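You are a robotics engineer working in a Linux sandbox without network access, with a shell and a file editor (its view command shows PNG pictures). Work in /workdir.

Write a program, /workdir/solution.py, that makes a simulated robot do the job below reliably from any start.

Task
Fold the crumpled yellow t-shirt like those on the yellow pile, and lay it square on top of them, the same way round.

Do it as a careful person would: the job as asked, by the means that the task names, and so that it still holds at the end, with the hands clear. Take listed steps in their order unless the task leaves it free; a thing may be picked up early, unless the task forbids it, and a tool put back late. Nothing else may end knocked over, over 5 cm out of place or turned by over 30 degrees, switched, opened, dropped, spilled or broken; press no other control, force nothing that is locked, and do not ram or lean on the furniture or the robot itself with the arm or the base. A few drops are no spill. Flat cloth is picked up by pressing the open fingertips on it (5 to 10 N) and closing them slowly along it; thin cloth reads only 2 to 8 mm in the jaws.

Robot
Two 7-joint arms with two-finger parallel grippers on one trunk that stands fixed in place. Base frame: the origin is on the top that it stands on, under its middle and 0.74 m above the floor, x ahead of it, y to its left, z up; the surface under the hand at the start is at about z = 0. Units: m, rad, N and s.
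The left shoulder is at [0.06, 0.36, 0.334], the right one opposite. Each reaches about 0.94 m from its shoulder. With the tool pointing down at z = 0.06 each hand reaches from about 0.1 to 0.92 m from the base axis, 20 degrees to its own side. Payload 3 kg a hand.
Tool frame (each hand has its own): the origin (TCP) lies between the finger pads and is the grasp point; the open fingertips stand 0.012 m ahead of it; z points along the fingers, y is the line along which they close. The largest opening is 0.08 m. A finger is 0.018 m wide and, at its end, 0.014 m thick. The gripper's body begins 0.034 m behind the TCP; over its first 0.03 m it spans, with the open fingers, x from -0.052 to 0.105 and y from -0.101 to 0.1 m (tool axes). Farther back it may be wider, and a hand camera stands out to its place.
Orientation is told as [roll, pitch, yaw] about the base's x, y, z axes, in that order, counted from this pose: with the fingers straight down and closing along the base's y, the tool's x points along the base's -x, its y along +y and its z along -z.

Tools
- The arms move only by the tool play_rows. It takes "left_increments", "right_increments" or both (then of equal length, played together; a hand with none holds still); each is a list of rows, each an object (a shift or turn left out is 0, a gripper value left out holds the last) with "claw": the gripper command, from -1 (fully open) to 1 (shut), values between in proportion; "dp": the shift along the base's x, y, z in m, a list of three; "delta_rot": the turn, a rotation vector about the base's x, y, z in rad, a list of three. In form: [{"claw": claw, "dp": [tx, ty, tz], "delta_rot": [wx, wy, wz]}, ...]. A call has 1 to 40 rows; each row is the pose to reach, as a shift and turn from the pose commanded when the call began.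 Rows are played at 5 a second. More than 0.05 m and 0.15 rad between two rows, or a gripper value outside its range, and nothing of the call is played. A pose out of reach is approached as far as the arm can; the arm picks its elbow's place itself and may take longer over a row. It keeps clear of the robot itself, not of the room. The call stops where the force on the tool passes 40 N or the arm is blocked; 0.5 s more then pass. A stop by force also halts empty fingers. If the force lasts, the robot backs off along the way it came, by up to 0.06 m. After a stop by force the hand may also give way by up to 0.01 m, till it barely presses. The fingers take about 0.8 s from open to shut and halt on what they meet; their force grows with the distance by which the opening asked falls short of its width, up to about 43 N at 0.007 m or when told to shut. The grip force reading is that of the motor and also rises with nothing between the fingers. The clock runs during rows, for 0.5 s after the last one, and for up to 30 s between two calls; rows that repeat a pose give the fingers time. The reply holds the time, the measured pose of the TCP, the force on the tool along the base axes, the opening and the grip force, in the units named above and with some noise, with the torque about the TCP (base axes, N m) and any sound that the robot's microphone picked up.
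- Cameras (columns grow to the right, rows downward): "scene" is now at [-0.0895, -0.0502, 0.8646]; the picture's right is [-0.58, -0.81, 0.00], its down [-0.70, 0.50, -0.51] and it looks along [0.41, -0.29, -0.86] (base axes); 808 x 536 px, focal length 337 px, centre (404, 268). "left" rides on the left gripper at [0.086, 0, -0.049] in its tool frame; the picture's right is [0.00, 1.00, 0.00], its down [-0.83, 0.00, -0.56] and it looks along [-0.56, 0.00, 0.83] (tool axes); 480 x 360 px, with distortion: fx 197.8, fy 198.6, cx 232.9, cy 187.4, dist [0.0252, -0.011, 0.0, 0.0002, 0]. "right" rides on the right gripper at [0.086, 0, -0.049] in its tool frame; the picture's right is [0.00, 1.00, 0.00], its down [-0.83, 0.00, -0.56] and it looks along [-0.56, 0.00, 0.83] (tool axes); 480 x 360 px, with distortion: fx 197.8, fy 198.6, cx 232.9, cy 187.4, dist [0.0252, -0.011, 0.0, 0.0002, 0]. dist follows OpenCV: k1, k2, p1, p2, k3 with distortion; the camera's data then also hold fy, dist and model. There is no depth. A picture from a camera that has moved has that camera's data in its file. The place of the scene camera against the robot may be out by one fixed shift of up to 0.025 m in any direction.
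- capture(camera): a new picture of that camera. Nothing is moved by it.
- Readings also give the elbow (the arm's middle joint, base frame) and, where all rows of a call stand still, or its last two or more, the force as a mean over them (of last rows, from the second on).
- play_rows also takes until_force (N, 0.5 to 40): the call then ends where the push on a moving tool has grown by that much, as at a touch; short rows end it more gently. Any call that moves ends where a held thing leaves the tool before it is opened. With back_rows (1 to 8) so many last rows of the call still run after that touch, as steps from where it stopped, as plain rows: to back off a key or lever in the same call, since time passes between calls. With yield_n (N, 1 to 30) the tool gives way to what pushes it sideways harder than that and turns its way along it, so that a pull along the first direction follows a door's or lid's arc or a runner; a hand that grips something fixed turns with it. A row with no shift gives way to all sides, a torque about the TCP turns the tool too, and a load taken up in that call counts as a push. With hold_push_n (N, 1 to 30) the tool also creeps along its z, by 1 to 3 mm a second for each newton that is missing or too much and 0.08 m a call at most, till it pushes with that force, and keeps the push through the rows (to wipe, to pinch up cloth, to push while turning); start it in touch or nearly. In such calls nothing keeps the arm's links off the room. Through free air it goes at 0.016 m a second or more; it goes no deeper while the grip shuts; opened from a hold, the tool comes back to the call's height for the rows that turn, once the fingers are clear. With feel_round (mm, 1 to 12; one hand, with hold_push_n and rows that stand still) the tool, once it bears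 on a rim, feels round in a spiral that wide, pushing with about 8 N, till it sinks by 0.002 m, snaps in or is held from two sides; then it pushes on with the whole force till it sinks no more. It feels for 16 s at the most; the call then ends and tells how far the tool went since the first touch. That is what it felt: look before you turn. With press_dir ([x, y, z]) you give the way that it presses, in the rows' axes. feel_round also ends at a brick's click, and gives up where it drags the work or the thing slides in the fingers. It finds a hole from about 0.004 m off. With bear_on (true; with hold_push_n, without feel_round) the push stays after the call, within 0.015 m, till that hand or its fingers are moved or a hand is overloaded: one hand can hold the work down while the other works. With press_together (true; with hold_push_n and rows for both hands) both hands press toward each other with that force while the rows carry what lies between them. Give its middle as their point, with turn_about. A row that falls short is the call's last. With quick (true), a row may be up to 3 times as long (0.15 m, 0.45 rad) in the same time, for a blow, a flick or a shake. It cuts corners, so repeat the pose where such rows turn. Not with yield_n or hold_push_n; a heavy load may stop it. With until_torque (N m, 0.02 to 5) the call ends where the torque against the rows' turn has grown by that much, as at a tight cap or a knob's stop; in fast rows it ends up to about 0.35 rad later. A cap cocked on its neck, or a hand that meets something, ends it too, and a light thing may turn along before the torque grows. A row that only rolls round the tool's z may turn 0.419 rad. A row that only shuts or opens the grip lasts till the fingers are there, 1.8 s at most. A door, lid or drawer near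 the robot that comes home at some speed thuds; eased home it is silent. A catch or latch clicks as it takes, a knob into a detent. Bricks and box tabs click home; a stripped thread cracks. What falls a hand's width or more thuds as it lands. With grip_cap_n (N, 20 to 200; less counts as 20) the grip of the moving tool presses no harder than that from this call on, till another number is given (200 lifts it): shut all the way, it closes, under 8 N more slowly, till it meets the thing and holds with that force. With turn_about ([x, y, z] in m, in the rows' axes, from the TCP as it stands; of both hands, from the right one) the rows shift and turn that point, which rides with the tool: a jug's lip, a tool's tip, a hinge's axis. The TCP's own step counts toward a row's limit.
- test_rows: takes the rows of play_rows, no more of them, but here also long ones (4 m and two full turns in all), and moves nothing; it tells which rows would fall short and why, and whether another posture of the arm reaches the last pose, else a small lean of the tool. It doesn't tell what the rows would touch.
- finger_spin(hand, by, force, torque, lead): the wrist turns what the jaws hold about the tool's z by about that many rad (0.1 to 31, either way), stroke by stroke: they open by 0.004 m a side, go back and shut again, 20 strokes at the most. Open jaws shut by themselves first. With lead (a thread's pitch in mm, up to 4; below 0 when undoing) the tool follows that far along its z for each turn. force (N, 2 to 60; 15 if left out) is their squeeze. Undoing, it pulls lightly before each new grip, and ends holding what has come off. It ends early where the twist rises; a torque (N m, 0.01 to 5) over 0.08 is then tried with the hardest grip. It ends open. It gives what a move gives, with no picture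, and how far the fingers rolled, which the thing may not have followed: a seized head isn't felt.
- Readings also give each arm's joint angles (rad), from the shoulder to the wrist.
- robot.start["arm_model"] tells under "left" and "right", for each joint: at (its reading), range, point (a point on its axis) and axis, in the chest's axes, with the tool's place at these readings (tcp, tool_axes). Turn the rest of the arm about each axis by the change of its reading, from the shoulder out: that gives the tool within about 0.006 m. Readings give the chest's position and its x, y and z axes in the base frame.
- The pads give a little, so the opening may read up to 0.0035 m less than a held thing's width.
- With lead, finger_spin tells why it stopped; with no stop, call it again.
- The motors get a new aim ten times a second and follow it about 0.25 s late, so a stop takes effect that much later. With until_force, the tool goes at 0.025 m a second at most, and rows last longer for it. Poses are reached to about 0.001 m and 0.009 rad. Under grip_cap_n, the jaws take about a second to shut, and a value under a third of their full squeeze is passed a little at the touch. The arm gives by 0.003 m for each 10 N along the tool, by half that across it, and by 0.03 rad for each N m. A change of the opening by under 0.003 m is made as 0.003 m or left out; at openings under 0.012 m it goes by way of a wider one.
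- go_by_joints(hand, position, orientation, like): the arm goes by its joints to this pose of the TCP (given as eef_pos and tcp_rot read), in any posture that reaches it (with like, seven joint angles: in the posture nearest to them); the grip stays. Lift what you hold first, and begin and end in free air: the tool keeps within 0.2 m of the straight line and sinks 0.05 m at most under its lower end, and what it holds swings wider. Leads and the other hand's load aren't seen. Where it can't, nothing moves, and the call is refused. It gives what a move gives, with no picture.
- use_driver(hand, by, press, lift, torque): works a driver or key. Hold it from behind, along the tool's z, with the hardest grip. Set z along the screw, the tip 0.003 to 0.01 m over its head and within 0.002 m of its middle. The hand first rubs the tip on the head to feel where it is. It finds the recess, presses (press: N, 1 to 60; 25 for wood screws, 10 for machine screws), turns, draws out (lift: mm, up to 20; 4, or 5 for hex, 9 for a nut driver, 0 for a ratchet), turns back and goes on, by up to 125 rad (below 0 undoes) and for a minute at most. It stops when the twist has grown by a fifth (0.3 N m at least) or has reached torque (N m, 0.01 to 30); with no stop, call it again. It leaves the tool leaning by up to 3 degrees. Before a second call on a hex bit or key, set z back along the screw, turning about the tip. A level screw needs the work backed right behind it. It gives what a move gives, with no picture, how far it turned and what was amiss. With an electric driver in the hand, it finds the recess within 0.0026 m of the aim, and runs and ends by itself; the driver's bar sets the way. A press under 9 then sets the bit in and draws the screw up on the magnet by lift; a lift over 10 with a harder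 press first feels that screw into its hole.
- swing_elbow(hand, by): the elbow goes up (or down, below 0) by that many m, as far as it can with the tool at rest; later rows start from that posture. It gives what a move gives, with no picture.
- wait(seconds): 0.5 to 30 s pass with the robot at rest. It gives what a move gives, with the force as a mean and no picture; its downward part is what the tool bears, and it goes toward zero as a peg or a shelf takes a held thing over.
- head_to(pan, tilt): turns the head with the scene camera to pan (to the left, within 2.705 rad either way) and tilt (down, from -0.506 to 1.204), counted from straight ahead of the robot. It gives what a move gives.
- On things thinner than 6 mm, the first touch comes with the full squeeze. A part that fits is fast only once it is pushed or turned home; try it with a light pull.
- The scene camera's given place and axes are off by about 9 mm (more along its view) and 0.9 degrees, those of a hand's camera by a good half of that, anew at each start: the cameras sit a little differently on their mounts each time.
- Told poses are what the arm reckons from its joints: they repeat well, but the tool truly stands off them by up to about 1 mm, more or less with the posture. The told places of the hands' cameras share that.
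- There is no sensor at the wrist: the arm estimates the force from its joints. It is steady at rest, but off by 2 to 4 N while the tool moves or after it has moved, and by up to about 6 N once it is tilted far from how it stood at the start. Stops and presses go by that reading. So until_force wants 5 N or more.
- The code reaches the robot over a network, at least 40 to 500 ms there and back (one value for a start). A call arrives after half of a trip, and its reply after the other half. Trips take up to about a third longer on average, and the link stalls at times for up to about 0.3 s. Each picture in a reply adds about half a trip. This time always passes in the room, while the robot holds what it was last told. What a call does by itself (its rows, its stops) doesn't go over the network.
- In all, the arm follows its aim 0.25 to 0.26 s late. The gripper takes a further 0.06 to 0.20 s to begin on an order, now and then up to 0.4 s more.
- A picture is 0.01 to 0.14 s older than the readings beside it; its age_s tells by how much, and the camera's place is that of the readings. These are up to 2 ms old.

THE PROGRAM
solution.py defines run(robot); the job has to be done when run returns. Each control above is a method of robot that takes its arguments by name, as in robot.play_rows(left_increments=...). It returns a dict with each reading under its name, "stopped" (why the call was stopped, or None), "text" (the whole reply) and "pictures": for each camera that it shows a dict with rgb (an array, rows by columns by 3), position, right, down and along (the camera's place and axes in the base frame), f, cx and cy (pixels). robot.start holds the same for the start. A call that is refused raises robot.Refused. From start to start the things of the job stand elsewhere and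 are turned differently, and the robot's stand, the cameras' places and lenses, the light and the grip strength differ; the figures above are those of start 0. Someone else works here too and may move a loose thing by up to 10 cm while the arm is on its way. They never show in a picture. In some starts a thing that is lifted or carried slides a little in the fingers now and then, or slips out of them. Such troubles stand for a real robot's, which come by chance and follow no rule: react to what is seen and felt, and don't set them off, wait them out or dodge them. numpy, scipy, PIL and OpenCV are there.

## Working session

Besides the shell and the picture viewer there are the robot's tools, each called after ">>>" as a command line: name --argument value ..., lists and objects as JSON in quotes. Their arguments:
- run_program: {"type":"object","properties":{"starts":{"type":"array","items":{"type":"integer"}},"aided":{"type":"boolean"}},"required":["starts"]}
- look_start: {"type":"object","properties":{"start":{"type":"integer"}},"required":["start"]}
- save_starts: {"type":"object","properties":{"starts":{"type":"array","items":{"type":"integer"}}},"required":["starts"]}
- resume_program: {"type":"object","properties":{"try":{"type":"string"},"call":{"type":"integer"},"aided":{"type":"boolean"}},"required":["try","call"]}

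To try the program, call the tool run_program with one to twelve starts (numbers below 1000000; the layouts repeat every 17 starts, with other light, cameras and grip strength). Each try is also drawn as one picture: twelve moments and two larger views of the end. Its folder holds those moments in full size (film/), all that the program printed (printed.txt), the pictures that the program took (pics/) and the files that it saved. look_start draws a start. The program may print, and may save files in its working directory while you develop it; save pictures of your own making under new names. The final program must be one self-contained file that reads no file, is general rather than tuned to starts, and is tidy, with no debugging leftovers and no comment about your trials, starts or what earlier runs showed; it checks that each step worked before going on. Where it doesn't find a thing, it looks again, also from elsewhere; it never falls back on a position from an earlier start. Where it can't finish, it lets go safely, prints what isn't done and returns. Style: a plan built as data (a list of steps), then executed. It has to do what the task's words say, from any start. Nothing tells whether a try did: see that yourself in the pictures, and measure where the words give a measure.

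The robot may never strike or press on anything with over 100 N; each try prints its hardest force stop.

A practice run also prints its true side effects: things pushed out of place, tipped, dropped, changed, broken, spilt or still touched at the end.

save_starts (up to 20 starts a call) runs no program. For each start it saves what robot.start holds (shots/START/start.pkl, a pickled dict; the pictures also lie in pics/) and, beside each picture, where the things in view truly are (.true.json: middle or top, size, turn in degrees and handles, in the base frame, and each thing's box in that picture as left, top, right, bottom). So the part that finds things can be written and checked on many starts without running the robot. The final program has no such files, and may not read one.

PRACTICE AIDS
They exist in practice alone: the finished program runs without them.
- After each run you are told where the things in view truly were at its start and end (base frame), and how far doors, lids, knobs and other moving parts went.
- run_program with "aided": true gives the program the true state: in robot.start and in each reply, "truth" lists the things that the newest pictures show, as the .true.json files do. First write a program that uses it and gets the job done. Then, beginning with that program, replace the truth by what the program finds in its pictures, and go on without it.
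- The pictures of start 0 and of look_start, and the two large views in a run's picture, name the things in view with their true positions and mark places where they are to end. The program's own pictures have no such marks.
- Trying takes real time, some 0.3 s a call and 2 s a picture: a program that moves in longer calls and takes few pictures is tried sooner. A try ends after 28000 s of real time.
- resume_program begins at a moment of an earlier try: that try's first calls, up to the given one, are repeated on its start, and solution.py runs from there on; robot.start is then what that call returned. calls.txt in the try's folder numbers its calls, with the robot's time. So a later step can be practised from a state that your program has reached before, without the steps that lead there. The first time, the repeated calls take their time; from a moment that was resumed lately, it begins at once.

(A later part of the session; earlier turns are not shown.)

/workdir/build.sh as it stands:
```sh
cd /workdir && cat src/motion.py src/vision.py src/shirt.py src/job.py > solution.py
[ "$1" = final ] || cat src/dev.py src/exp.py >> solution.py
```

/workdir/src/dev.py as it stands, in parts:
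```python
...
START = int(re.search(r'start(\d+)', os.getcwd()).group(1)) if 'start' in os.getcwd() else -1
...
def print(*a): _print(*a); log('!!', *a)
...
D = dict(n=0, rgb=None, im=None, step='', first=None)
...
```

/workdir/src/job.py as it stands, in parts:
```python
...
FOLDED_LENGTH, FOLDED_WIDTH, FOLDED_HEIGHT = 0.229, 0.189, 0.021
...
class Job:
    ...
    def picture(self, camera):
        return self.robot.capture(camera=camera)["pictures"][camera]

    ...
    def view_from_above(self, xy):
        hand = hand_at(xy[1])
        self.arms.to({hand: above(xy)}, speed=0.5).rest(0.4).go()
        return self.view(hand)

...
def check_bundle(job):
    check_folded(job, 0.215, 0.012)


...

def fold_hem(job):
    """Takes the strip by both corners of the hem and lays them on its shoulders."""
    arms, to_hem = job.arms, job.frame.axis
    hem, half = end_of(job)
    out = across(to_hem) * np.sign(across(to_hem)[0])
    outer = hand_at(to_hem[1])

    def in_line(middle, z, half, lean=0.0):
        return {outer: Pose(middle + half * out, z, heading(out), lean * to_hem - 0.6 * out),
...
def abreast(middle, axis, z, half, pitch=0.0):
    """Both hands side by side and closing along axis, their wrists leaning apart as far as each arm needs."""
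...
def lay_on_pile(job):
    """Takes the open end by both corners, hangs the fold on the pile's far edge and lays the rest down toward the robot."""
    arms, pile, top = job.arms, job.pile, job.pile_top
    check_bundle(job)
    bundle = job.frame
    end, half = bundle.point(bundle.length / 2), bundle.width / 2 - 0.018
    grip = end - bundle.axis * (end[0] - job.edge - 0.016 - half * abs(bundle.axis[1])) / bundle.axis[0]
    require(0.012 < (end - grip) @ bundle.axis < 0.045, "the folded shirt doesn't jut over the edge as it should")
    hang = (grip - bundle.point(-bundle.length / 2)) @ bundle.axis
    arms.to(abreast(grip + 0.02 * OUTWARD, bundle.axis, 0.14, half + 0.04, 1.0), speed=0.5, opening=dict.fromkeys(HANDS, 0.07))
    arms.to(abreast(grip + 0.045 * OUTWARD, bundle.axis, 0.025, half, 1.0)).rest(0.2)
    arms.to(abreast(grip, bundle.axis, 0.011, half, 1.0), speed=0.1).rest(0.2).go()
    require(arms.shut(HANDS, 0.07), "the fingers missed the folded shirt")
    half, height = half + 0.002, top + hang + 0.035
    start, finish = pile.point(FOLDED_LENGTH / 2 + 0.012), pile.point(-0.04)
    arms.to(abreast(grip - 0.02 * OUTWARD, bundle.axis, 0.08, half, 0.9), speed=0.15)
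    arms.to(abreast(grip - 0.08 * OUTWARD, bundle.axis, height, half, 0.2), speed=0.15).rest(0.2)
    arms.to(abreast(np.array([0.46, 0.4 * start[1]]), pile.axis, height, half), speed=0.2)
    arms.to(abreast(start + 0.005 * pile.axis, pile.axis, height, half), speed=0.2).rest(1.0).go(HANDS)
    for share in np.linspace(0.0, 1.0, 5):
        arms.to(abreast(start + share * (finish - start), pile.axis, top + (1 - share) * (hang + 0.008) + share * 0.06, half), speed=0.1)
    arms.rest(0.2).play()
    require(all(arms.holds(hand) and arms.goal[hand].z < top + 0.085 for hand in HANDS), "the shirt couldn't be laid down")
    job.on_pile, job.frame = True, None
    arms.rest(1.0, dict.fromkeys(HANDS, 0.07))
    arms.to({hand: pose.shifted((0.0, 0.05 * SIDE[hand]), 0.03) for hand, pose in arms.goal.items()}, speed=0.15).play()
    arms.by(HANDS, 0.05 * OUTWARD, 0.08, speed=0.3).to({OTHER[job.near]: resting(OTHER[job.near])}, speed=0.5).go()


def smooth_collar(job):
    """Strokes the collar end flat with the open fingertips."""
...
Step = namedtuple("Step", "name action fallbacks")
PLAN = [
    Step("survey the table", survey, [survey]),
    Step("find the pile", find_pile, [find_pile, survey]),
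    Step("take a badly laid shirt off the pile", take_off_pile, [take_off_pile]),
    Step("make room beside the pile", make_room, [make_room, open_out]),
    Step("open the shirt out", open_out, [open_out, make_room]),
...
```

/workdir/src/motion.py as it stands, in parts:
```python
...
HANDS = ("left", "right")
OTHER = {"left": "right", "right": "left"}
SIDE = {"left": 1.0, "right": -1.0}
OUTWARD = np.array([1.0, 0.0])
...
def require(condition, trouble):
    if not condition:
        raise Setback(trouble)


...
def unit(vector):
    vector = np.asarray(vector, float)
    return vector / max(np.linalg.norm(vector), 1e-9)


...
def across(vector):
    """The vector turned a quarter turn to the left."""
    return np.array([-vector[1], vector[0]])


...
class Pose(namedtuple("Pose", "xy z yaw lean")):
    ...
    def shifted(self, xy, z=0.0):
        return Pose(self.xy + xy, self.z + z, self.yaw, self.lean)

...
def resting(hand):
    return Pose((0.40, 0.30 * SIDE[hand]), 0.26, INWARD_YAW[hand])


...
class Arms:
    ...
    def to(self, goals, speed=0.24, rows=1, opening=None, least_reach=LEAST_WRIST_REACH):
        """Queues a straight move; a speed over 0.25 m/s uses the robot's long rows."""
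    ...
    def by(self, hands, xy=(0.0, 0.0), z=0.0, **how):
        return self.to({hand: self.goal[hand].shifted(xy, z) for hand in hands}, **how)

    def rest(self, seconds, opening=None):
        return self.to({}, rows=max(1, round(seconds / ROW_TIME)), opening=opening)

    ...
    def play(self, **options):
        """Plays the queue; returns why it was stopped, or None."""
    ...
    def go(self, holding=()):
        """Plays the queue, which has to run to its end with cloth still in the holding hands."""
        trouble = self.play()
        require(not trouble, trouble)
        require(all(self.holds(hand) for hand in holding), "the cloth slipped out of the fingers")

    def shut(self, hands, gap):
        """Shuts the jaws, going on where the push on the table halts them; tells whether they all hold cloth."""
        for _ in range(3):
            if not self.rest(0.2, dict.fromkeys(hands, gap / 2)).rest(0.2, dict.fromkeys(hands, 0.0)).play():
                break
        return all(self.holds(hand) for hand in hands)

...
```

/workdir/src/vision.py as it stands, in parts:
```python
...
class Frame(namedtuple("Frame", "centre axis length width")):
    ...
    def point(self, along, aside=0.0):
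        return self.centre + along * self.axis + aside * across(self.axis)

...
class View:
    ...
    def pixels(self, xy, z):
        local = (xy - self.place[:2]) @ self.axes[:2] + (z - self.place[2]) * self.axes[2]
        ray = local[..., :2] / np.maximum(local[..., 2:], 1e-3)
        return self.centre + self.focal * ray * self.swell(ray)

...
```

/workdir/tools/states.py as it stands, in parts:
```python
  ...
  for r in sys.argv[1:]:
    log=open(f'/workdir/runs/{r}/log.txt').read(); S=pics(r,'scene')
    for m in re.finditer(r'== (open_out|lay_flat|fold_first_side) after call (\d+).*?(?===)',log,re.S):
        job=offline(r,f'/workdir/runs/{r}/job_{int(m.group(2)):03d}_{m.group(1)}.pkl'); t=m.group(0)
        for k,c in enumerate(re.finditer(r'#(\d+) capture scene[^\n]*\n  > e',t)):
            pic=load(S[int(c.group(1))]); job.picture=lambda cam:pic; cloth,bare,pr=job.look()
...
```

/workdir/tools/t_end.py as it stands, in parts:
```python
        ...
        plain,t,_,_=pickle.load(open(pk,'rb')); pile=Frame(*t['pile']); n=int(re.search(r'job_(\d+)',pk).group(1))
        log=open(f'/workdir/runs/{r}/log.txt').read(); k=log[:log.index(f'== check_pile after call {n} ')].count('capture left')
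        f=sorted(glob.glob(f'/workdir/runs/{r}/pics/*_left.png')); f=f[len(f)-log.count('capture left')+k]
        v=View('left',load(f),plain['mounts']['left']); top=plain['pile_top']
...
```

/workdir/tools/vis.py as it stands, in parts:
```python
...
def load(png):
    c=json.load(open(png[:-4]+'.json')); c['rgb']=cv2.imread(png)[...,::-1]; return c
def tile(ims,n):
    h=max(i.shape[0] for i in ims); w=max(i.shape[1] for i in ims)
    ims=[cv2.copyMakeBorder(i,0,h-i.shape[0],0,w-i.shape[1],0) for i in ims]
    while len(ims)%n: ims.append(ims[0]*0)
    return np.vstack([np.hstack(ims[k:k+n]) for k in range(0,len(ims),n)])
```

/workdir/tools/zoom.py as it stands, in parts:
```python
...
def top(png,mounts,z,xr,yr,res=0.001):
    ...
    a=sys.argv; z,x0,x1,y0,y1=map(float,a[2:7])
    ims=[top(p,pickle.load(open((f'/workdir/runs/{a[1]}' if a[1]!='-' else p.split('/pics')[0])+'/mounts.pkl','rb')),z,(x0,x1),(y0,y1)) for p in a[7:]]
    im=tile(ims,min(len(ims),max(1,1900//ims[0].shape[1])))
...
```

View /workdir/pics/o.png

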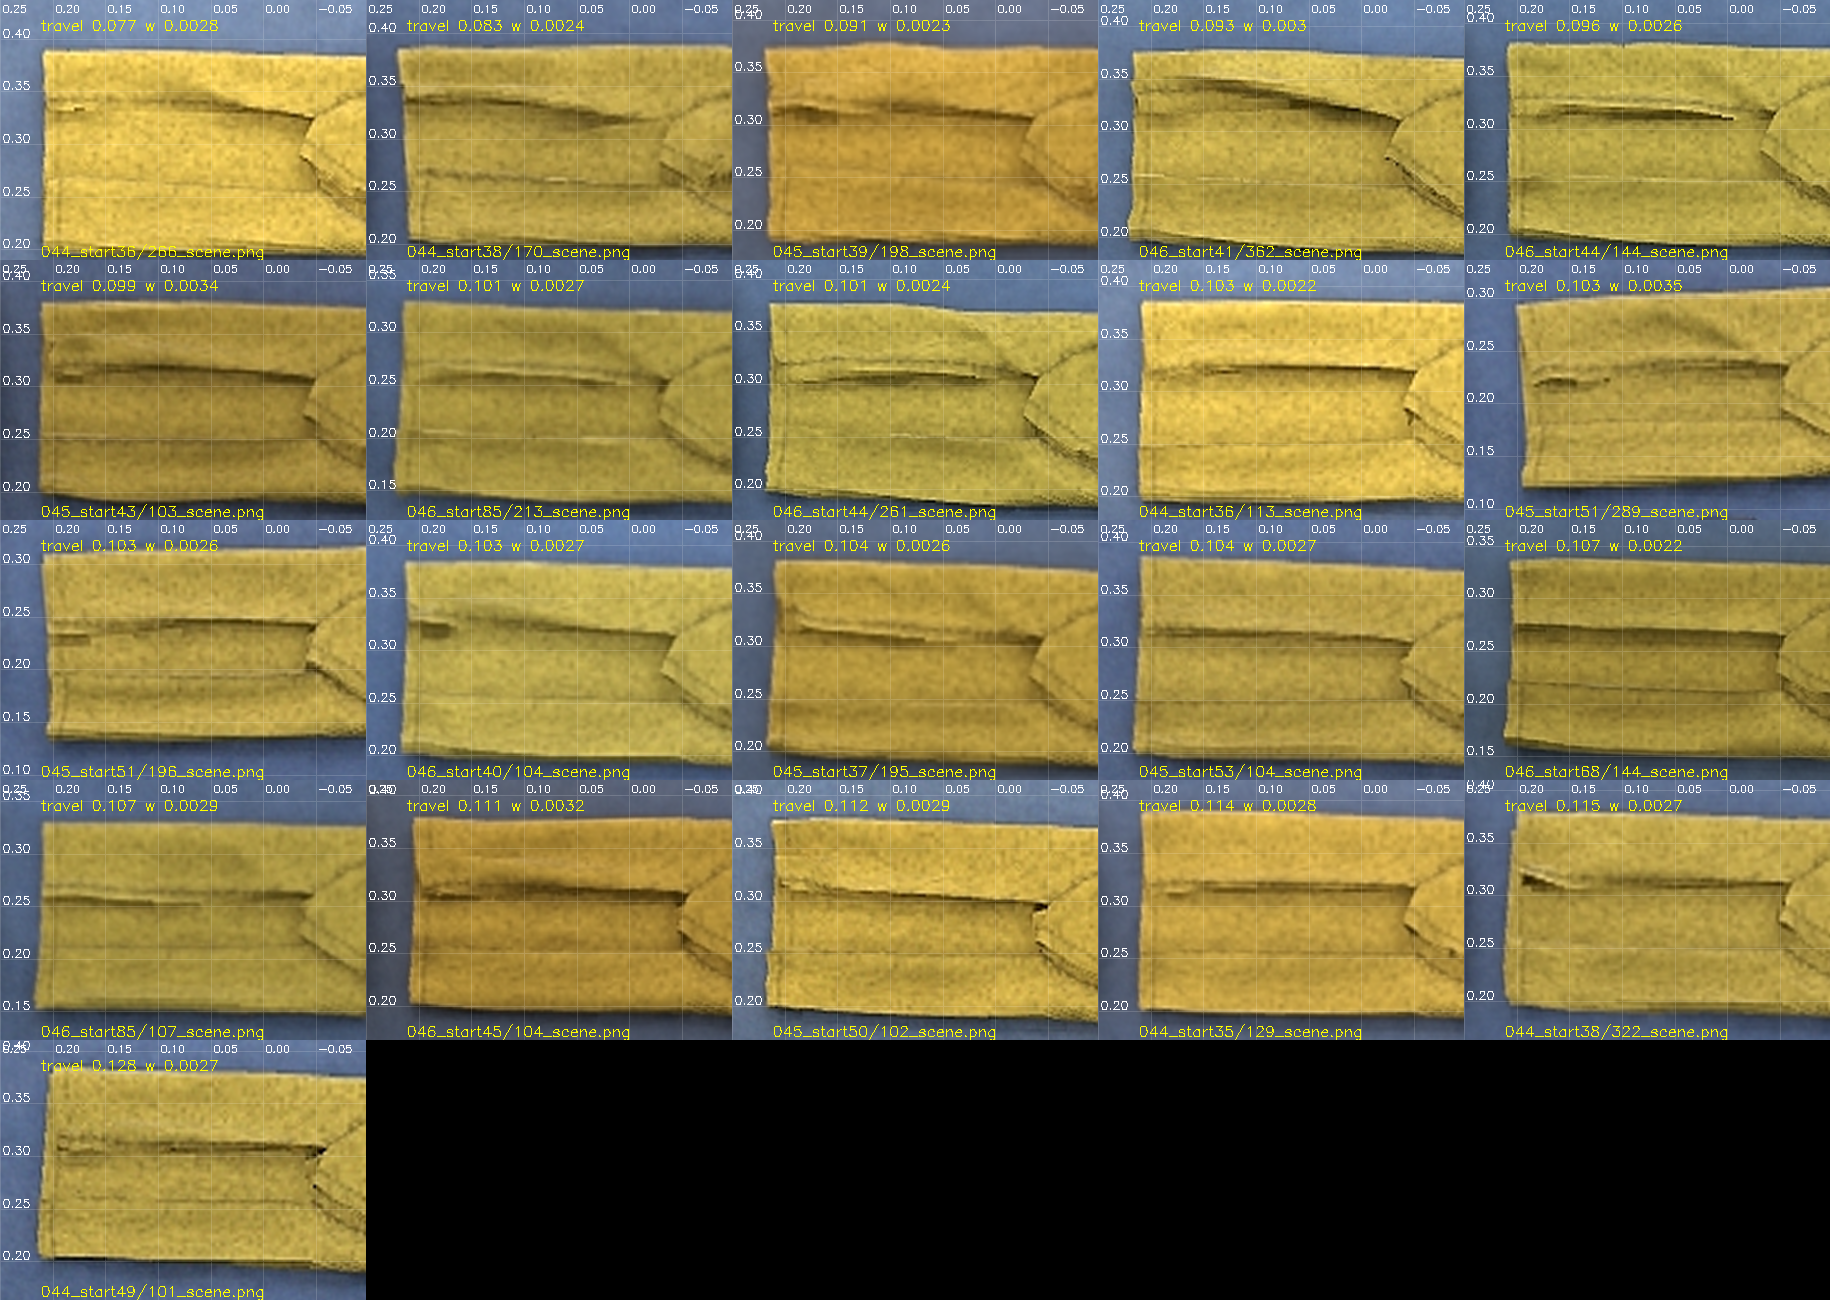

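```bash
cd /workdir && python3 - <<'E'
import sys,glob,re,cv2,pickle
sys.path.insert(0,'tools')
from zoom import *
ims=[]
for r in sorted(glob.glob('runs/04[56]_*')):
    log=open(r+'/log.txt').read()
    fs=sorted(glob.glob(r+'/pics/*_scene.png')); off=len(fs)-log.count('capture scene')
    fl=sorted(glob.glob(r+'/pics/*_left.png')); offl=len(fl)-log.count('capture left')
    for m in re.finditer(r'== check_bundle after call (\d+)',log):
        seg=log[:m.start()].rsplit('==',1)[1]
        if 'fold_hem' not in seg[:20]: continue
        k=log[:m.start()].count('capture scene'); kl=log[:m.start()].count('capture left')-1
        L=re.findall(r'\n      l \[([\d.]+), [-\d.]+, ([\d.]+)\].*?F\[.*?, .*?, (.*?)\] w([\d.]+)',seg)
        R=re.findall(r'\n      r \[([\d.]+), [-\d.]+, ([\d.]+)\].*?F\[.*?, .*?, (.*?)\] w([\d.]+)',seg)
        res=re.search(r'  > (.*)',log[m.start():]).group(1)
        print(r, 'L',[(l[1],l[2],l[3]) for l in L[1:5]],'R',[(l[2],l[3]) for l in R[1:5]],res)
        a=cv2.imread(fl[offl+kl])[20:340,110:330]
        im=top(fs[off+k],pickle.load(open(r+'/mounts.pkl','rb')),0.012,(0.17,0.426),(-0.25,0.02),0.0008)[:320,:335]
        t=np.hstack([a[:im.shape[0]],im]); cv2.putText(t,f'w {L[3][3]} {R[3][3]} {res}',(4,30),0,.5,(0,255,255)); ims.append(t)
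cv2.imwrite('pics/o.png',tile(ims,3))
E
```

```text
runs/045_start37 L [('0.0186', '10.2', '0.0396'), ('0.019', '7.4', '0.0041'), ('0.1876', '0.1', '0.0038'), ('0.0389', '0.8', '0.0036')] R [('3.5', '0.0396'), ('2.1', '0.0036'), ('0.2', '0.0036'), ('1.1', '0.0036')] 0.209x0.196 +0.011 -0.009 -91.3
runs/045_start39 L [('0.0184', '6.8', '0.0403'), ('0.0187', '6.6', '0.0034'), ('0.1884', '0.0', '0.0034'), ('0.0396', '0.5', '0.003')] R [('5.4', '0.0403'), ('6.0', '0.0042'), ('0.0', '0.0042'), ('0.4', '0.0042')] 0.210x0.195 +0.011 -0.012 -91.5
runs/045_start43 L [('0.0188', '8.3', '0.0403'), ('0.0191', '6.8', '0.0028'), ('0.1892', '-1.0', '0.0028'), ('0.0399', '-1.2', '0.0028')] R [('2.7', '0.0397'), ('5.0', '0.0037'), ('-1.7', '0.0037'), ('0.5', '0.0037')] 0.211x0.189 +0.011 -0.010 -92.3
runs/045_start50 L [('0.0185', '7.7', '0.0397'), ('0.0188', '6.4', '0.0032'), ('0.1905', '-0.2', '0.0032'), ('0.0395', '-0.6', '0.0032')] R [('8.2', '0.04'), ('7.6', '0.0043'), ('1.1', '0.0038'), ('-0.6', '0.0038')] 0.214x0.197 +0.010 -0.014 -92.6
runs/045_start51 L [('0.0184', '8.2', '0.0397'), ('0.0186', '8.0', '0.0038'), ('0.1889', '2.6', '0.0035'), ('0.0402', '2.5', '0.0035')] R [('7.4', '0.0403'), ('6.4', '0.0035'), ('0.1', '0.0032'), ('-0.2', '0.0032')] 0.209x0.189 +0.010 -0.011 -87.2
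runs/045_start53 L [('0.0185', '7.4', '0.0396'), ('0.0189', '5.9', '0.0046'), ('0.1907', '1.2', '0.0046'), ('0.0404', '1.0', '0.0043')] R [('6.6', '0.0399'), ('7.3', '0.0036'), ('-1.4', '0.0036'), ('0.3', '0.0036')] 0.212x0.194 +0.010 -0.011 -93.8
runs/046_start40 L [('0.0184', '5.4', '0.0397'), ('0.0184', '5.8', '0.0029'), ('0.189', '-2.7', '0.0027'), ('0.0399', '-1.1', '0.0029')] R [('4.1', '0.0399'), ('3.3', '0.004'), ('-0.5', '0.0037'), ('-0.4', '0.0037')] 0.216x0.191 +0.009 -0.014 -90.1
runs/046_start41 L [('0.0187', '8.5', '0.0399'), ('0.0185', '8.2', '0.0036'), ('0.1902', '0.7', '0.0033'), ('0.0398', '2.0', '0.0033')] R [('6.6', '0.0406'), ('4.8', '0.004'), ('-0.6', '0.004'), ('-2.8', '0.0036')] 0.217x0.186 +0.011 -0.012 -90.0
runs/046_start44 L [('0.0188', '9.7', '0.0394'), ('0.0189', '8.4', '0.0036'), ('0.1888', '1.8', '0.0036'), ('0.039', '1.3', '0.0034')] R [('3.3', '0.0398'), ('4.3', '0.0039'), ('-1.7', '0.0036'), ('0.0', '0.0036')] 0.212x0.197 +0.017 -0.014 -91.2
runs/046_start44 L [('0.019', '9.3', '0.0401'), ('0.019', '7.5', '0.0034'), ('0.1896', '0.7', '0.0032'), ('0.04', '1.7', '0.0031')] R [('5.1', '0.0406'), ('6.7', '0.0041'), ('-0.1', '0.0037'), ('0.1', '0.0037')] 0.208x0.191 +0.014 -0.014 -91.6
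runs/046_start45 L [('0.0188', '10.2', '0.04'), ('0.0189', '9.8', '0.0045'), ('0.1895', '1.9', '0.0043'), ('0.0397', '1.0', '0.0041')] R [('8.5', '0.0402'), ('7.2', '0.0034'), ('0.9', '0.0032'), ('1.8', '0.0032')] 0.216x0.188 +0.011 -0.011 -92.7
runs/046_start68 L [('0.0184', '1.2', '0.0398'), ('0.0184', '3.4', '0.0043'), ('0.1897', '-3.2', '0.0041'), ('0.0405', '-3.6', '0.0041')] R [('4.9', '0.0401'), ('5.1', '0.0036'), ('0.1', '0.0034'), ('-0.6', '0.0034')] 0.214x0.190 +0.012 -0.012 -91.1
runs/046_start85 L [('0.0186', '8.9', '0.0398'), ('0.0188', '8.6', '0.004'), ('0.1889', '0.7', '0.0038'), ('0.0395', '0.7', '0.0038')] R [('3.4', '0.0401'), ('4.9', '0.0041'), ('-0.8', '0.004'), ('-2.2', '0.004')] 0.214x0.188 +0.018 -0.015 -90.9
runs/046_start85 L [('0.0187', '5.2', '0.0398'), ('0.0187', '7.8', '0.0032'), ('0.1885', '0.5', '0.0032'), ('0.0398', '1.2', '0.0029')] R [('3.0', '0.0401'), ('2.4', '0.0032'), ('-0.8', '0.0032'), ('-2.8', '0.0032')] 0.212x0.197 +0.010 -0.016 -89.2
```

View /workdir/pics/o.png

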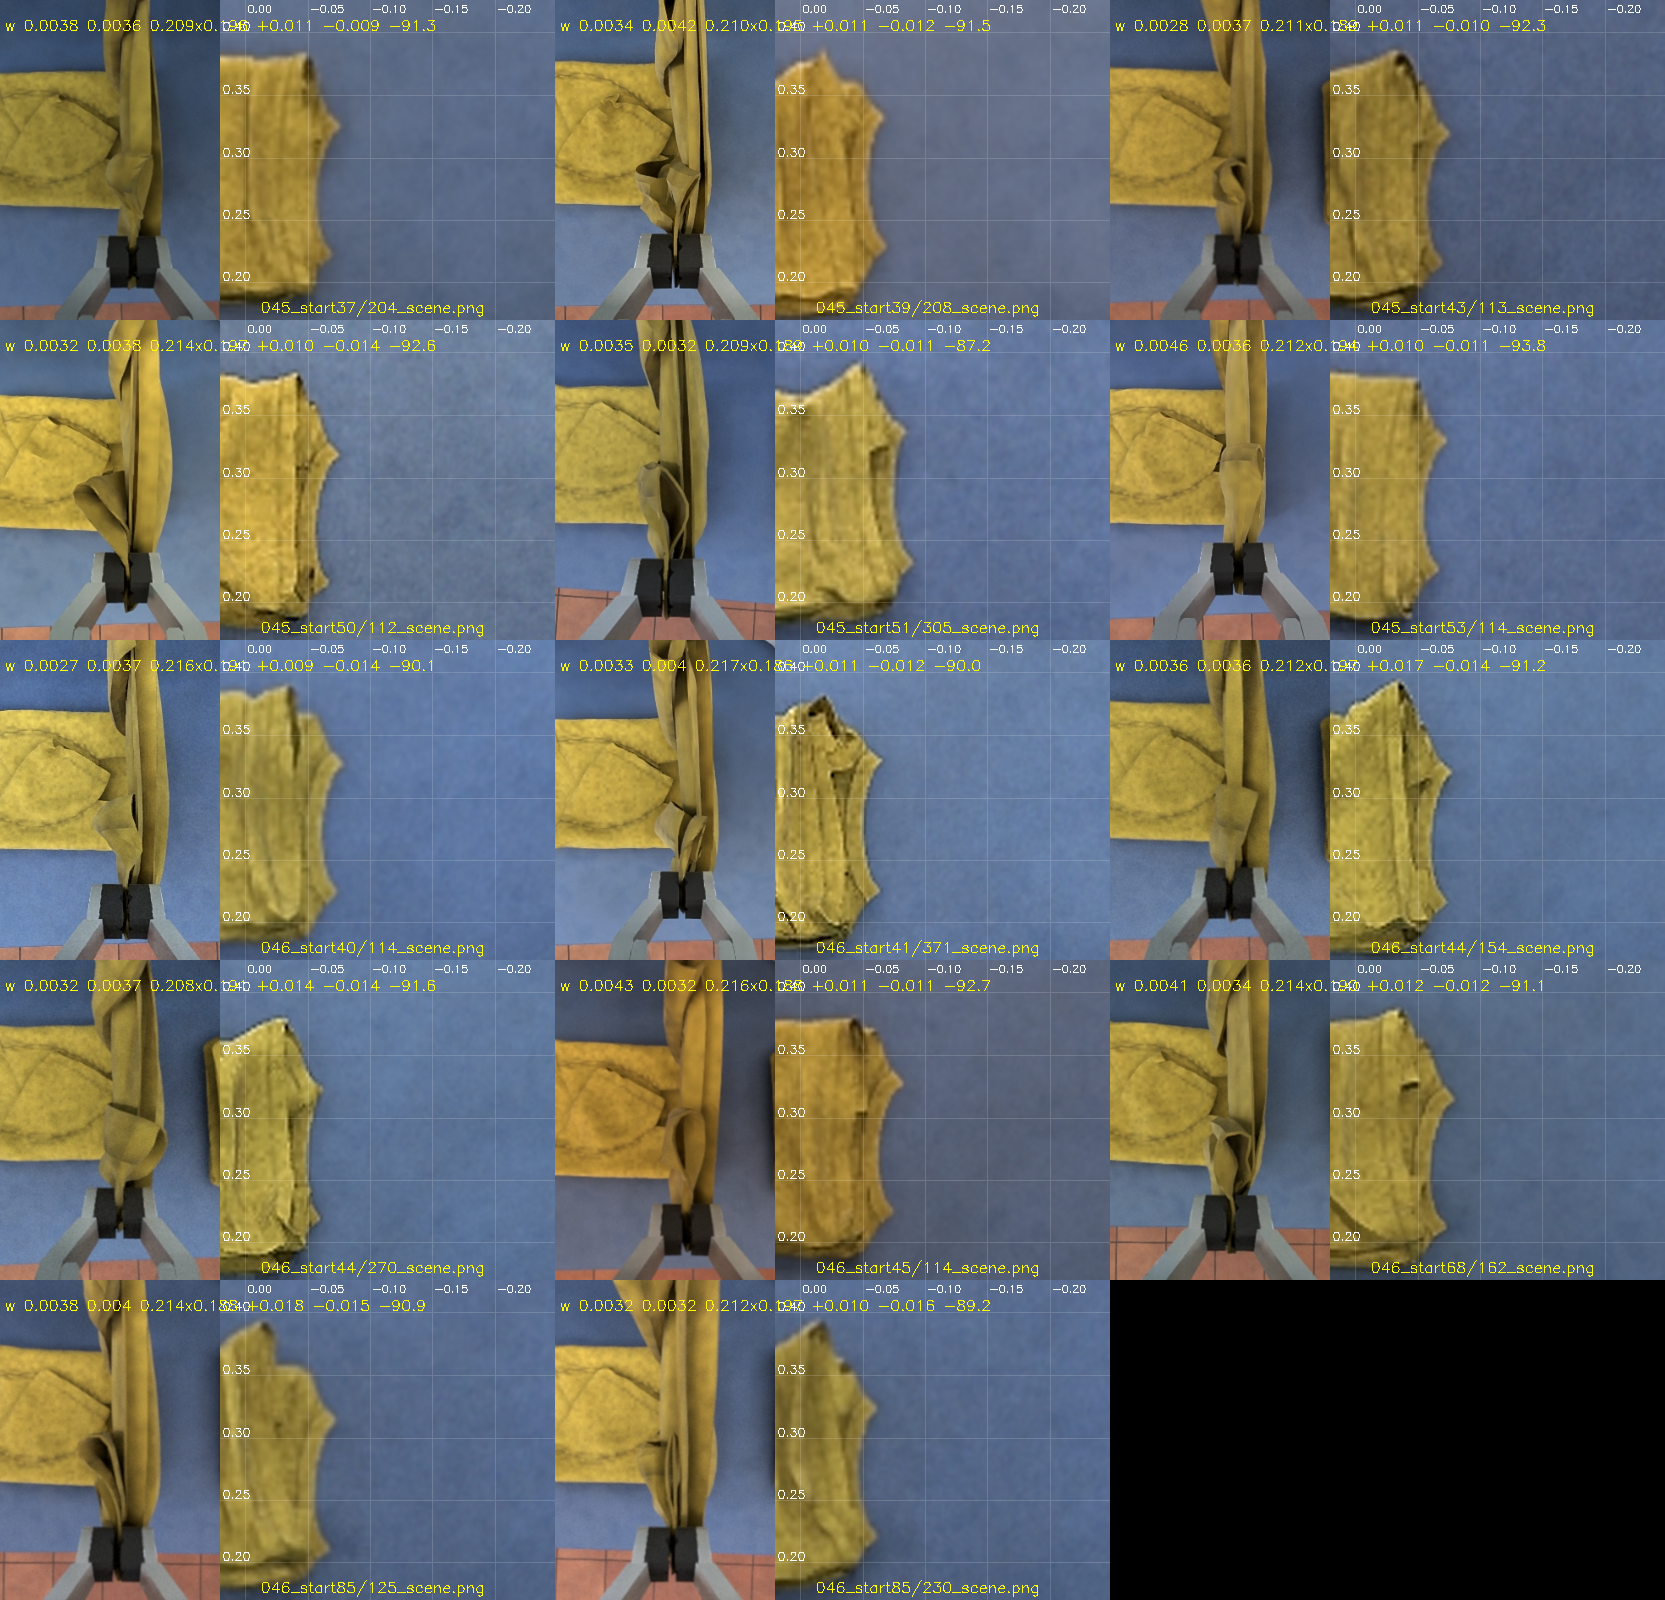

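```bash
cd /workdir && cat > src/exp.py <<'E'
PATIENCE = 0
RESUME = {41: '046_start41/job_358_lay_on_pile.pkl', 44: '046_start44/job_252_lay_on_pile.pkl', 68: '046_start68/job_150_lay_on_pile.pkl'}[START]
STOP_AT = ('return_pile',)
def snap(job, label):
    view = job.view_from_above(job.pile.centre); pile = job.pile
    xs = np.arange(.16, -.16, -.0008); ys = np.arange(.14, -.14, -.0008); Gd = pile.centre + xs[:, None, None] * pile.axis + ys[None, :, None] * across(pile.axis)
    uv = view.pixels(Gd, job.pile_top + .012).astype(np.float32); im = cv2.remap(np.ascontiguousarray(view.picture['rgb'][..., ::-1]), uv[..., 0], uv[..., 1], cv2.INTER_CUBIC)
    for mg, c in ((0, (0, 160, 0)), (.015, (0, 0, 255))): cv2.rectangle(im, (int((.14-.0945-mg)/.0008), int((.16-.1145-mg)/.0008)), (int((.14+.0945+mg)/.0008), int((.16+.1145+mg)/.0008)), c, 1)
    D['snap'] = D.get('snap', 0) + 1
    cv2.putText(im, f'{START} {label}', (4, 14), 0, .5, (0, 255, 255)); cv2.imwrite(f"snap{D['snap']:02d}.png", im)
def _smooth(job):
    snap(job, 'laid'); smooth_collar(job); snap(job, 'stroked')
_smooth.__name__ = 'smooth_collar'
PLAN[:] = [Step(s.name, _smooth if s.action is smooth_collar else s.action, [_smooth if f is smooth_collar else f for f in s.fallbacks]) for s in PLAN]
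E
sh build.sh; for s in 41 44 68 45; do awk '/^== lay_on_pile/{f=1} /^== check_pile/{f=0} f' runs/046_start$s/log.txt | grep -v "stops so far\|capture\|^        q" | cut -c1-130 | tail -22; done
```

```text
      r [0.5193, -0.0755, 0.0136] [1.03, -0.16, 1.278] F[-4.9, 0.4, 5.7] w0.0076 g26.7
#362 play_rows  real 2672 clock 887.8 
      l [0.4308, 0.5343, 0.2668] [0.0, -0.3, -1.548] F[0.7, -1.3, 0.3] w0.0076 g26.0
      r [0.435, 0.3821, 0.2681] [0.003, -0.321, 1.599] F[-3.9, 1.6, -1.3] w0.0069 g24.4
#363 play_rows  real 2693 clock 891.5 
      l [0.2597, 0.5297, 0.1009] [-0.002, -0.454, -1.546] F[-0.3, -2.9, 1.0] w0.0076 g25.9
      r [0.2632, 0.3774, 0.1024] [0.002, -0.304, 1.597] F[-2.5, 1.3, -0.8] w0.0069 g25.0
#364 play_rows  real 2707 clock 894.3 
      l [0.2597, 0.5798, 0.131] [-0.002, -0.459, -1.546] F[-0.4, -0.4, -0.6] w0.0696 g0.0
      r [0.2638, 0.327, 0.1324] [0.004, -0.304, 1.597] F[-3.1, 0.9, 0.1] w0.07 g0.1
#365 play_rows  real 2710 clock 896.8 
      l [0.3102, 0.5797, 0.2109] [-0.002, -0.461, -1.546] F[-0.2, 0.2, 0.0] w0.0696 g0.0
      r [0.3997, -0.2998, 0.261] [0.007, -0.016, 1.571] F[-1.8, 1.3, -1.8] w0.07 g0.0
== smooth_collar after call 365 clock 896.8
#366 play_rows  real 2714 clock 900.3 
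      l [0.2865, 0.4794, 0.0769] [-0.005, 0.803, 0.023] F[0.0, -2.1, -0.1] w0.0799 g0.0
#367 play_rows  real 2723 clock 902.4 
      l [0.1864, 0.4764, 0.077] [-0.005, 0.812, 0.023] F[-1.3, -2.1, 0.8] w0.0799 g0.1
#368 play_rows  real 2728 clock 904.2 
      l [0.2875, 0.4293, 0.0764] [-0.003, 0.803, 0.024] F[-1.1, -1.7, 0.9] w0.0799 g0.1
#369 play_rows  real 2737 clock 906.3 
      l [0.1873, 0.4269, 0.0766] [-0.002, 0.881, 0.028] F[-0.7, -2.1, -0.2] w0.0799 g0.1
      r [0.5189, -0.0785, 0.0131] [1.023, -0.164, 1.293] F[2.1, -1.1, 3.8] w0.006 g28.4
#256 play_rows  real 2010 clock 648.4 
      l [0.4322, 0.4296, 0.2635] [-0.004, -0.298, -1.548] F[-1.6, -2.1, 0.7] w0.0073 g27.3
      r [0.4373, 0.2751, 0.2628] [0.0, -0.304, 1.601] F[-1.1, 0.9, -1.1] w0.0053 g25.4
#257 play_rows  real 2036 clock 652.3 
      l [0.262, 0.4248, 0.102] [0.003, -0.918, -1.546] F[-2.1, -2.5, 1.3] w0.0073 g27.5
      r [0.266, 0.2713, 0.1017] [0.0, -0.304, 1.601] F[0.0, 1.1, 0.9] w0.0053 g25.4
#258 play_rows  real 2051 clock 655.1 
      l [0.2612, 0.4746, 0.132] [0.002, -0.918, -1.545] F[-0.1, -2.6, 1.7] w0.0704 g0.1
      r [0.2657, 0.2205, 0.1318] [-0.005, -0.305, 1.601] F[1.3, 3.2, -0.9] w0.0702 g0.1
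#259 play_rows  real 2055 clock 657.6 
      l [0.3114, 0.4743, 0.2124] [0.002, -0.92, -1.546] F[0.5, 1.2, 1.1] w0.0704 g0.0
      r [0.3994, -0.3003, 0.26] [-0.004, -0.014, 1.571] F[2.4, 1.1, -1.7] w0.0702 g0.2
== smooth_collar after call 259 clock 657.6
#260 play_rows  real 2059 clock 661.2 
      l [0.2874, 0.3736, 0.0779] [-0.005, 0.801, 0.025] F[2.8, 0.2, 0.2] w0.0801 g0.0
#261 play_rows  real 2068 clock 663.3 
      l [0.1878, 0.3708, 0.0784] [-0.002, 0.907, 0.026] F[2.6, -0.6, -0.3] w0.0801 g0.1
#262 play_rows  real 2073 clock 665.2 
      l [0.2891, 0.3234, 0.0783] [-0.002, 0.799, 0.023] F[0.5, 1.3, 2.2] w0.0801 g0.1
#263 play_rows  real 2081 clock 667.3 
      l [0.1893, 0.3206, 0.0786] [0.002, 0.895, 0.026] F[1.6, -0.5, -0.1] w0.0801 g0.1
      r [0.4693, -0.0779, 0.0129] [1.025, -0.159, 1.283] F[0.2, 0.3, 3.8] w0.0082 g23.0
#154 play_rows  real 1185 clock 392.2 
      l [0.4002, 0.4571, 0.2653] [-0.007, -0.3, -1.496] F[1.2, 0.0, -0.6] w0.0084 g7.1
      r [0.4115, 0.303, 0.2655] [0.0, -0.304, 1.644] F[1.7, -0.5, -1.0] w0.0074 g22.3
#155 play_rows  real 1210 clock 396.2 
      l [0.2293, 0.4439, 0.1023] [-0.052, -0.939, -1.471] F[3.3, 1.2, -2.0] w0.0084 g6.6
      r [0.2406, 0.2894, 0.1026] [-0.002, -0.304, 1.644] F[1.8, 0.1, 0.1] w0.0074 g21.9
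#156 play_rows  real 1223 clock 399.2 
      l [0.2285, 0.4942, 0.1322] [-0.005, -0.941, -1.494] F[4.8, 2.1, -1.6] w0.0698 g0.1
      r [0.2412, 0.2396, 0.1321] [-0.002, -0.302, 1.644] F[0.2, 0.1, -0.8] w0.0698 g0.1
#157 play_rows  real 1225 clock 402.4 
      l [0.2784, 0.4939, 0.2125] [0.0, -0.943, -1.499] F[3.4, 2.1, -2.2] w0.0698 g0.0
      r [0.4006, -0.2991, 0.2594] [-0.004, 0.0, 1.567] F[1.1, -0.9, -0.1] w0.0698 g0.2
== smooth_collar after call 157 clock 402.4
#158 play_rows  real 1228 clock 406.2 
      l [0.2577, 0.3939, 0.078] [-0.007, 0.797, 0.072] F[0.2, -1.9, -2.9] w0.0799 g0.0
#159 play_rows  real 1237 clock 408.3 
      l [0.174, 0.3874, 0.0783] [0.016, 0.962, 0.091] F[-0.4, -1.3, -4.7] w0.0799 g0.0
#160 play_rows  real 1242 clock 410.3 
      l [0.2618, 0.344, 0.0776] [0.001, 0.801, 0.077] F[-0.5, -3.0, -3.4] w0.0799 g0.1
#161 play_rows  real 1250 clock 412.4 
      l [0.1775, 0.3367, 0.0778] [0.012, 0.962, 0.077] F[0.1, -2.2, -5.3] w0.0799 g0.1
      r [0.519, -0.0735, 0.0131] [1.018, -0.163, 1.314] F[2.4, -1.0, 8.7] w0.0085 g21.3
#107 play_rows  real 817 clock 267.2 
      l [0.4328, 0.4324, 0.2657] [-0.006, -0.304, -1.548] F[1.2, -1.7, -0.9] w0.007 g21.1
      r [0.4367, 0.2815, 0.2657] [-0.004, -0.3, 1.604] F[-0.2, 1.3, 1.7] w0.0076 g20.1
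#108 play_rows  real 847 clock 271.2 
      l [0.262, 0.4281, 0.102] [-0.004, -0.893, -1.55] F[1.6, -1.9, 0.5] w0.007 g20.4
      r [0.2654, 0.2769, 0.1023] [-0.005, -0.302, 1.604] F[0.0, 1.5, 1.8] w0.0076 g19.6
#109 play_rows  real 859 clock 273.9 
      l [0.2612, 0.478, 0.1323] [-0.004, -0.899, -1.548] F[0.7, -0.9, -0.8] w0.0696 g0.1
      r [0.2657, 0.2265, 0.132] [-0.004, -0.304, 1.595] F[-0.2, 0.7, 0.4] w0.0704 g0.0
#110 play_rows  real 860 clock 277.1 
      l [0.3115, 0.4779, 0.2119] [-0.004, -0.899, -1.55] F[0.3, -1.4, -0.7] w0.0696 g0.0
      r [0.3998, -0.2999, 0.2589] [-0.004, -0.003, 1.576] F[-0.5, 0.3, 2.0] w0.0704 g0.0
== smooth_collar after call 110 clock 277.1
#111 play_rows  real 864 clock 280.9 
      l [0.2874, 0.3783, 0.0778] [-0.007, 0.801, 0.023] F[0.6, -2.1, 1.5] w0.0797 g0.2
#112 play_rows  real 874 clock 283.0 
      l [0.1877, 0.376, 0.0783] [-0.002, 0.904, 0.026] F[1.2, -2.4, -0.3] w0.0797 g0.1
#113 play_rows  real 880 clock 285.0 
      l [0.2886, 0.3281, 0.0778] [-0.003, 0.801, 0.024] F[-0.1, -1.3, 1.5] w0.0797 g0.0
#114 play_rows  real 891 clock 287.2 
      l [0.1894, 0.3258, 0.0782] [0.0, 0.895, 0.026] F[2.0, -2.3, 0.4] w0.0797 g0.1
```

>>> resume_program --try "046_start44" --call 252

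```text
start 44: the program ran to its end; ended at 636 s after 0 calls; force stops 3, the hardest at 40 N; side effects: none; picture: runs/047_start44/film.png
truly, at the start (base frame, m): yellow t-shirt middle [0.274, -0.002, 0.026], its own corners (two of the hem, then the upper outer ends) [[0.257, 0.004, 0.001], [0.291, -0.053, 0.001], [0.314, -0.088, 0.005], [0.207, 0.07, 0.001]], the middle of its top edge [0.277, -0.117, 0.001], 24% lying open
truly, at the end (base frame, m): yellow t-shirt middle [0.432, 0.002, 0.011], its own corners (two of the hem, then the upper outer ends) [[0.543, -0.027, -0.007], [0.541, 0.063, 0.001], [0.444, -0.051, 0.012], [0.458, 0.047, 0.005]], the middle of its top edge [0.534, 0.006, -0.016], 26% lying open; folded yellow t-shirt middle [0.306, 0.354, 0.031], turned 91.0 degrees; folded yellow t-shirt middle [0.295, 0.35, 0.01], turned 89.0 degrees
Couldn't jump: jump
```

>>> resume_program --try "046_start68" --call 150

```text
start 68: the program ran to its end; ended at 371 s after 0 calls; force stops 0; side effects: tee pile was pushed out of place; picture: runs/048_start68/film.png
truly, at the start (base frame, m): yellow t-shirt middle [0.245, -0.162, 0.026], its own corners (two of the hem, then the upper outer ends) [[0.227, -0.155, 0.001], [0.26, -0.213, 0.001], [0.281, -0.25, 0.005], [0.181, -0.087, 0.001]], the middle of its top edge [0.243, -0.277, 0.001], 24% lying open; folded yellow t-shirt middle [0.255, 0.205, 0.031], turned 91.0 degrees
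truly, at the end (base frame, m): yellow t-shirt middle [0.385, 0.0, 0.011], its own corners (two of the hem, then the upper outer ends) [[0.485, -0.038, -0.011], [0.486, 0.042, 0.002], [0.403, -0.047, 0.015], [0.416, 0.047, 0.008]], the middle of its top edge [0.483, -0.012, -0.021], 27% lying open; folded yellow t-shirt middle [0.275, 0.37, 0.031], turned 94.0 degrees; folded yellow t-shirt middle [0.261, 0.373, 0.01], turned 87.0 degrees
Couldn't jump: jump
```

```bash
cd /workdir && sed -i 's/^PATIENCE = 0/PATIENCE = 1/' src/exp.py && sh build.sh
```

```text
(no output)
```

>>> resume_program --try "046_start44" --call 252

```text
start 44: the program ran to its end; ended at 673 s after 17 calls; force stops 0; side effects: none; picture: runs/049_start44/film.png
truly, at the start (base frame, m): yellow t-shirt middle [0.274, -0.002, 0.026], its own corners (two of the hem, then the upper outer ends) [[0.257, 0.004, 0.001], [0.291, -0.053, 0.001], [0.314, -0.088, 0.005], [0.207, 0.07, 0.001]], the middle of its top edge [0.277, -0.117, 0.001], 24% lying open
truly, at the end (base frame, m): yellow t-shirt middle [0.306, 0.351, 0.054], its own corners (two of the hem, then the upper outer ends) [[0.192, 0.336, 0.051], [0.179, 0.381, 0.05], [0.3, 0.307, 0.05], [0.289, 0.391, 0.055]], the middle of its top edge [0.208, 0.35, 0.064], 26% lying open; folded yellow t-shirt middle [0.306, 0.354, 0.031], turned 91.0 degrees; folded yellow t-shirt middle [0.295, 0.35, 0.01], turned 89.0 degrees
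Couldn't jump: jump
```

>>> resume_program --try "046_start68" --call 150

```text
start 68: the program ran to its end; ended at 418 s after 17 calls; force stops 0; side effects: tee pile was pushed out of place; picture: runs/050_start68/film.png
truly, at the start (base frame, m): yellow t-shirt middle [0.245, -0.162, 0.026], its own corners (two of the hem, then the upper outer ends) [[0.227, -0.155, 0.001], [0.26, -0.213, 0.001], [0.281, -0.25, 0.005], [0.181, -0.087, 0.001]], the middle of its top edge [0.243, -0.277, 0.001], 24% lying open; folded yellow t-shirt middle [0.255, 0.205, 0.031], turned 91.0 degrees
truly, at the end (base frame, m): yellow t-shirt middle [0.284, 0.37, 0.053], its own corners (two of the hem, then the upper outer ends) [[0.169, 0.333, 0.056], [0.172, 0.413, 0.061], [0.266, 0.323, 0.05], [0.264, 0.417, 0.059]], the middle of its top edge [0.188, 0.358, 0.047], 28% lying open; folded yellow t-shirt middle [0.275, 0.37, 0.031], turned 94.0 degrees; folded yellow t-shirt middle [0.261, 0.373, 0.01], turned 87.0 degrees
Couldn't jump: jump
```

```bash
cd /workdir; cat > tools/snaps.py <<'E'
import sys,glob; sys.path.insert(0,'/workdir/tools')
from vis import *
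ims=[cv2.imread(f) for n in sys.argv[1:] for r in sorted(glob.glob(f'/workdir/runs/{int(n):03d}_*')) for f in sorted(glob.glob(r+'/snap*.png'))]
cv2.imwrite('/workdir/pics/o.png',tile(ims,min(len(ims),4 if len(ims)%4==0 else 5)))
E
python3 tools/snaps.py 49 50
```

```text
(no output)
```

View /workdir/pics/o.png

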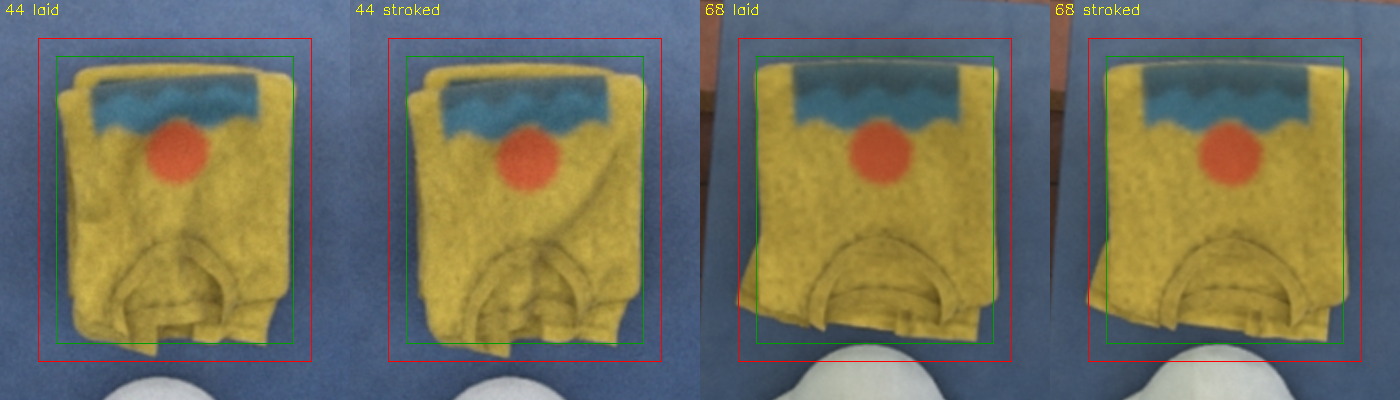

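```bash
cd /workdir && cat >> src/exp.py <<'E'
def shot(job, label):
    v = job.view('scene'); arms = job.arms
    l, r = arms.aim['left'], arms.aim['right']; mid = (l.xy + r.xy) / 2; along = unit(l.xy - r.xy)
    zs = l.z + np.arange(.08, -.24, -.0008); ys = np.arange(.14, -.14, -.0008)
    uv = np.array([v.pixels(mid + ys[:, None] * along, z) for z in zs]).astype(np.float32)
    im = cv2.remap(np.ascontiguousarray(v.picture['rgb'][..., ::-1]), uv[..., 0], uv[..., 1], cv2.INTER_CUBIC)
    for d in (0, .17, .19, .21): cv2.line(im, (0, int((.08 + d) / .0008)), (349, int((.08 + d) / .0008)), (255, 255, 255), 1)
    D['snap'] = D.get('snap', 0) + 1
    cv2.putText(im, f'{START} {label}', (4, 14), 0, .5, (0, 255, 255)); cv2.imwrite(f"snap{D['snap']:02d}.png", im)
def lay2(job):
    arms, pile, top = job.arms, job.pile, job.pile_top
    check_bundle(job)
    bundle = job.frame
    end, half = bundle.point(bundle.length / 2), bundle.width / 2 - 0.018
    grip = end - bundle.axis * (end[0] - job.edge - 0.016 - half * abs(bundle.axis[1])) / bundle.axis[0]
    hang = (grip - bundle.point(-bundle.length / 2)) @ bundle.axis
    log('hang', hang, 'half', half)
    arms.to(abreast(grip + 0.02 * OUTWARD, bundle.axis, 0.14, half + 0.04, 1.0), speed=0.5, opening=dict.fromkeys(HANDS, 0.07))
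    arms.to(abreast(grip + 0.045 * OUTWARD, bundle.axis, 0.025, half, 1.0)).rest(0.2).go()
    job.picture('left'); job.picture('right')
    arms.to(abreast(grip, bundle.axis, 0.011, half, 1.0), speed=0.1).rest(0.2).go()
    job.picture('left'); job.picture('right')
    require(arms.shut(HANDS, 0.07), "the fingers missed the folded shirt")
    job.picture('left'); job.picture('right')
    half, height = half + 0.002, top + hang + 0.035
    start, finish = pile.point(FOLDED_LENGTH / 2 + 0.012), pile.point(-0.04)
    arms.to(abreast(grip - 0.02 * OUTWARD, bundle.axis, 0.08, half, 0.9), speed=0.15)
    arms.to(abreast(grip - 0.08 * OUTWARD, bundle.axis, height, half, 0.2), speed=0.15).rest(1.0).go()
    shot(job, 'lifted'); job.picture('left'); job.picture('right')
    for k in range(STRETCH):
        half += 0.003
        arms.to(abreast(grip - 0.08 * OUTWARD, bundle.axis, height, half, 0.2), speed=0.05).rest(0.6).go()
    shot(job, 'stretched'); job.picture('left'); job.picture('right')
    arms.to(abreast(np.array([0.46, 0.4 * start[1]]), pile.axis, height, half), speed=0.2)
    arms.to(abreast(start + 0.005 * pile.axis, pile.axis, height, half), speed=0.2).rest(1.0).go(HANDS)
    shot(job, 'over')
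    for share in np.linspace(0.0, 1.0, 5):
        arms.to(abreast(start + share * (finish - start), pile.axis, top + (1 - share) * (hang + 0.008) + share * 0.06, half), speed=0.1)
    arms.rest(0.2).play()
    job.on_pile, job.frame = True, None
    arms.rest(1.0, dict.fromkeys(HANDS, 0.07))
    arms.to({hand: pose.shifted((0.0, 0.05 * SIDE[hand]), 0.03) for hand, pose in arms.goal.items()}, speed=0.15).play()
    arms.by(HANDS, 0.05 * OUTWARD, 0.08, speed=0.3).to({OTHER[job.near]: resting(OTHER[job.near])}, speed=0.5).go()
STRETCH = 2
lay2.__name__ = 'lay_on_pile'
PLAN[:] = [Step(s.name, lay2 if s.action is lay_on_pile else s.action, s.fallbacks) for s in PLAN]
lay_on_pile = lay2
E
sh build.sh
```

```text
(no output)
```

>>> resume_program --try "046_start44" --call 252

```text
start 44: the program ran to its end; ended at 685 s after 34 calls; force stops 0; side effects: none; picture: runs/051_start44/film.png
truly, at the start (base frame, m): yellow t-shirt middle [0.274, -0.002, 0.026], its own corners (two of the hem, then the upper outer ends) [[0.257, 0.004, 0.001], [0.291, -0.053, 0.001], [0.314, -0.088, 0.005], [0.207, 0.07, 0.001]], the middle of its top edge [0.277, -0.117, 0.001], 24% lying open
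truly, at the end (base frame, m): yellow t-shirt middle [0.306, 0.356, 0.054], its own corners (two of the hem, then the upper outer ends) [[0.197, 0.351, 0.05], [0.182, 0.391, 0.046], [0.295, 0.31, 0.051], [0.288, 0.391, 0.056]], the middle of its top edge [0.205, 0.358, 0.066], 26% lying open; folded yellow t-shirt middle [0.306, 0.354, 0.031], turned 91.0 degrees; folded yellow t-shirt middle [0.295, 0.35, 0.01], turned 89.0 degrees
Couldn't jump: jump
```

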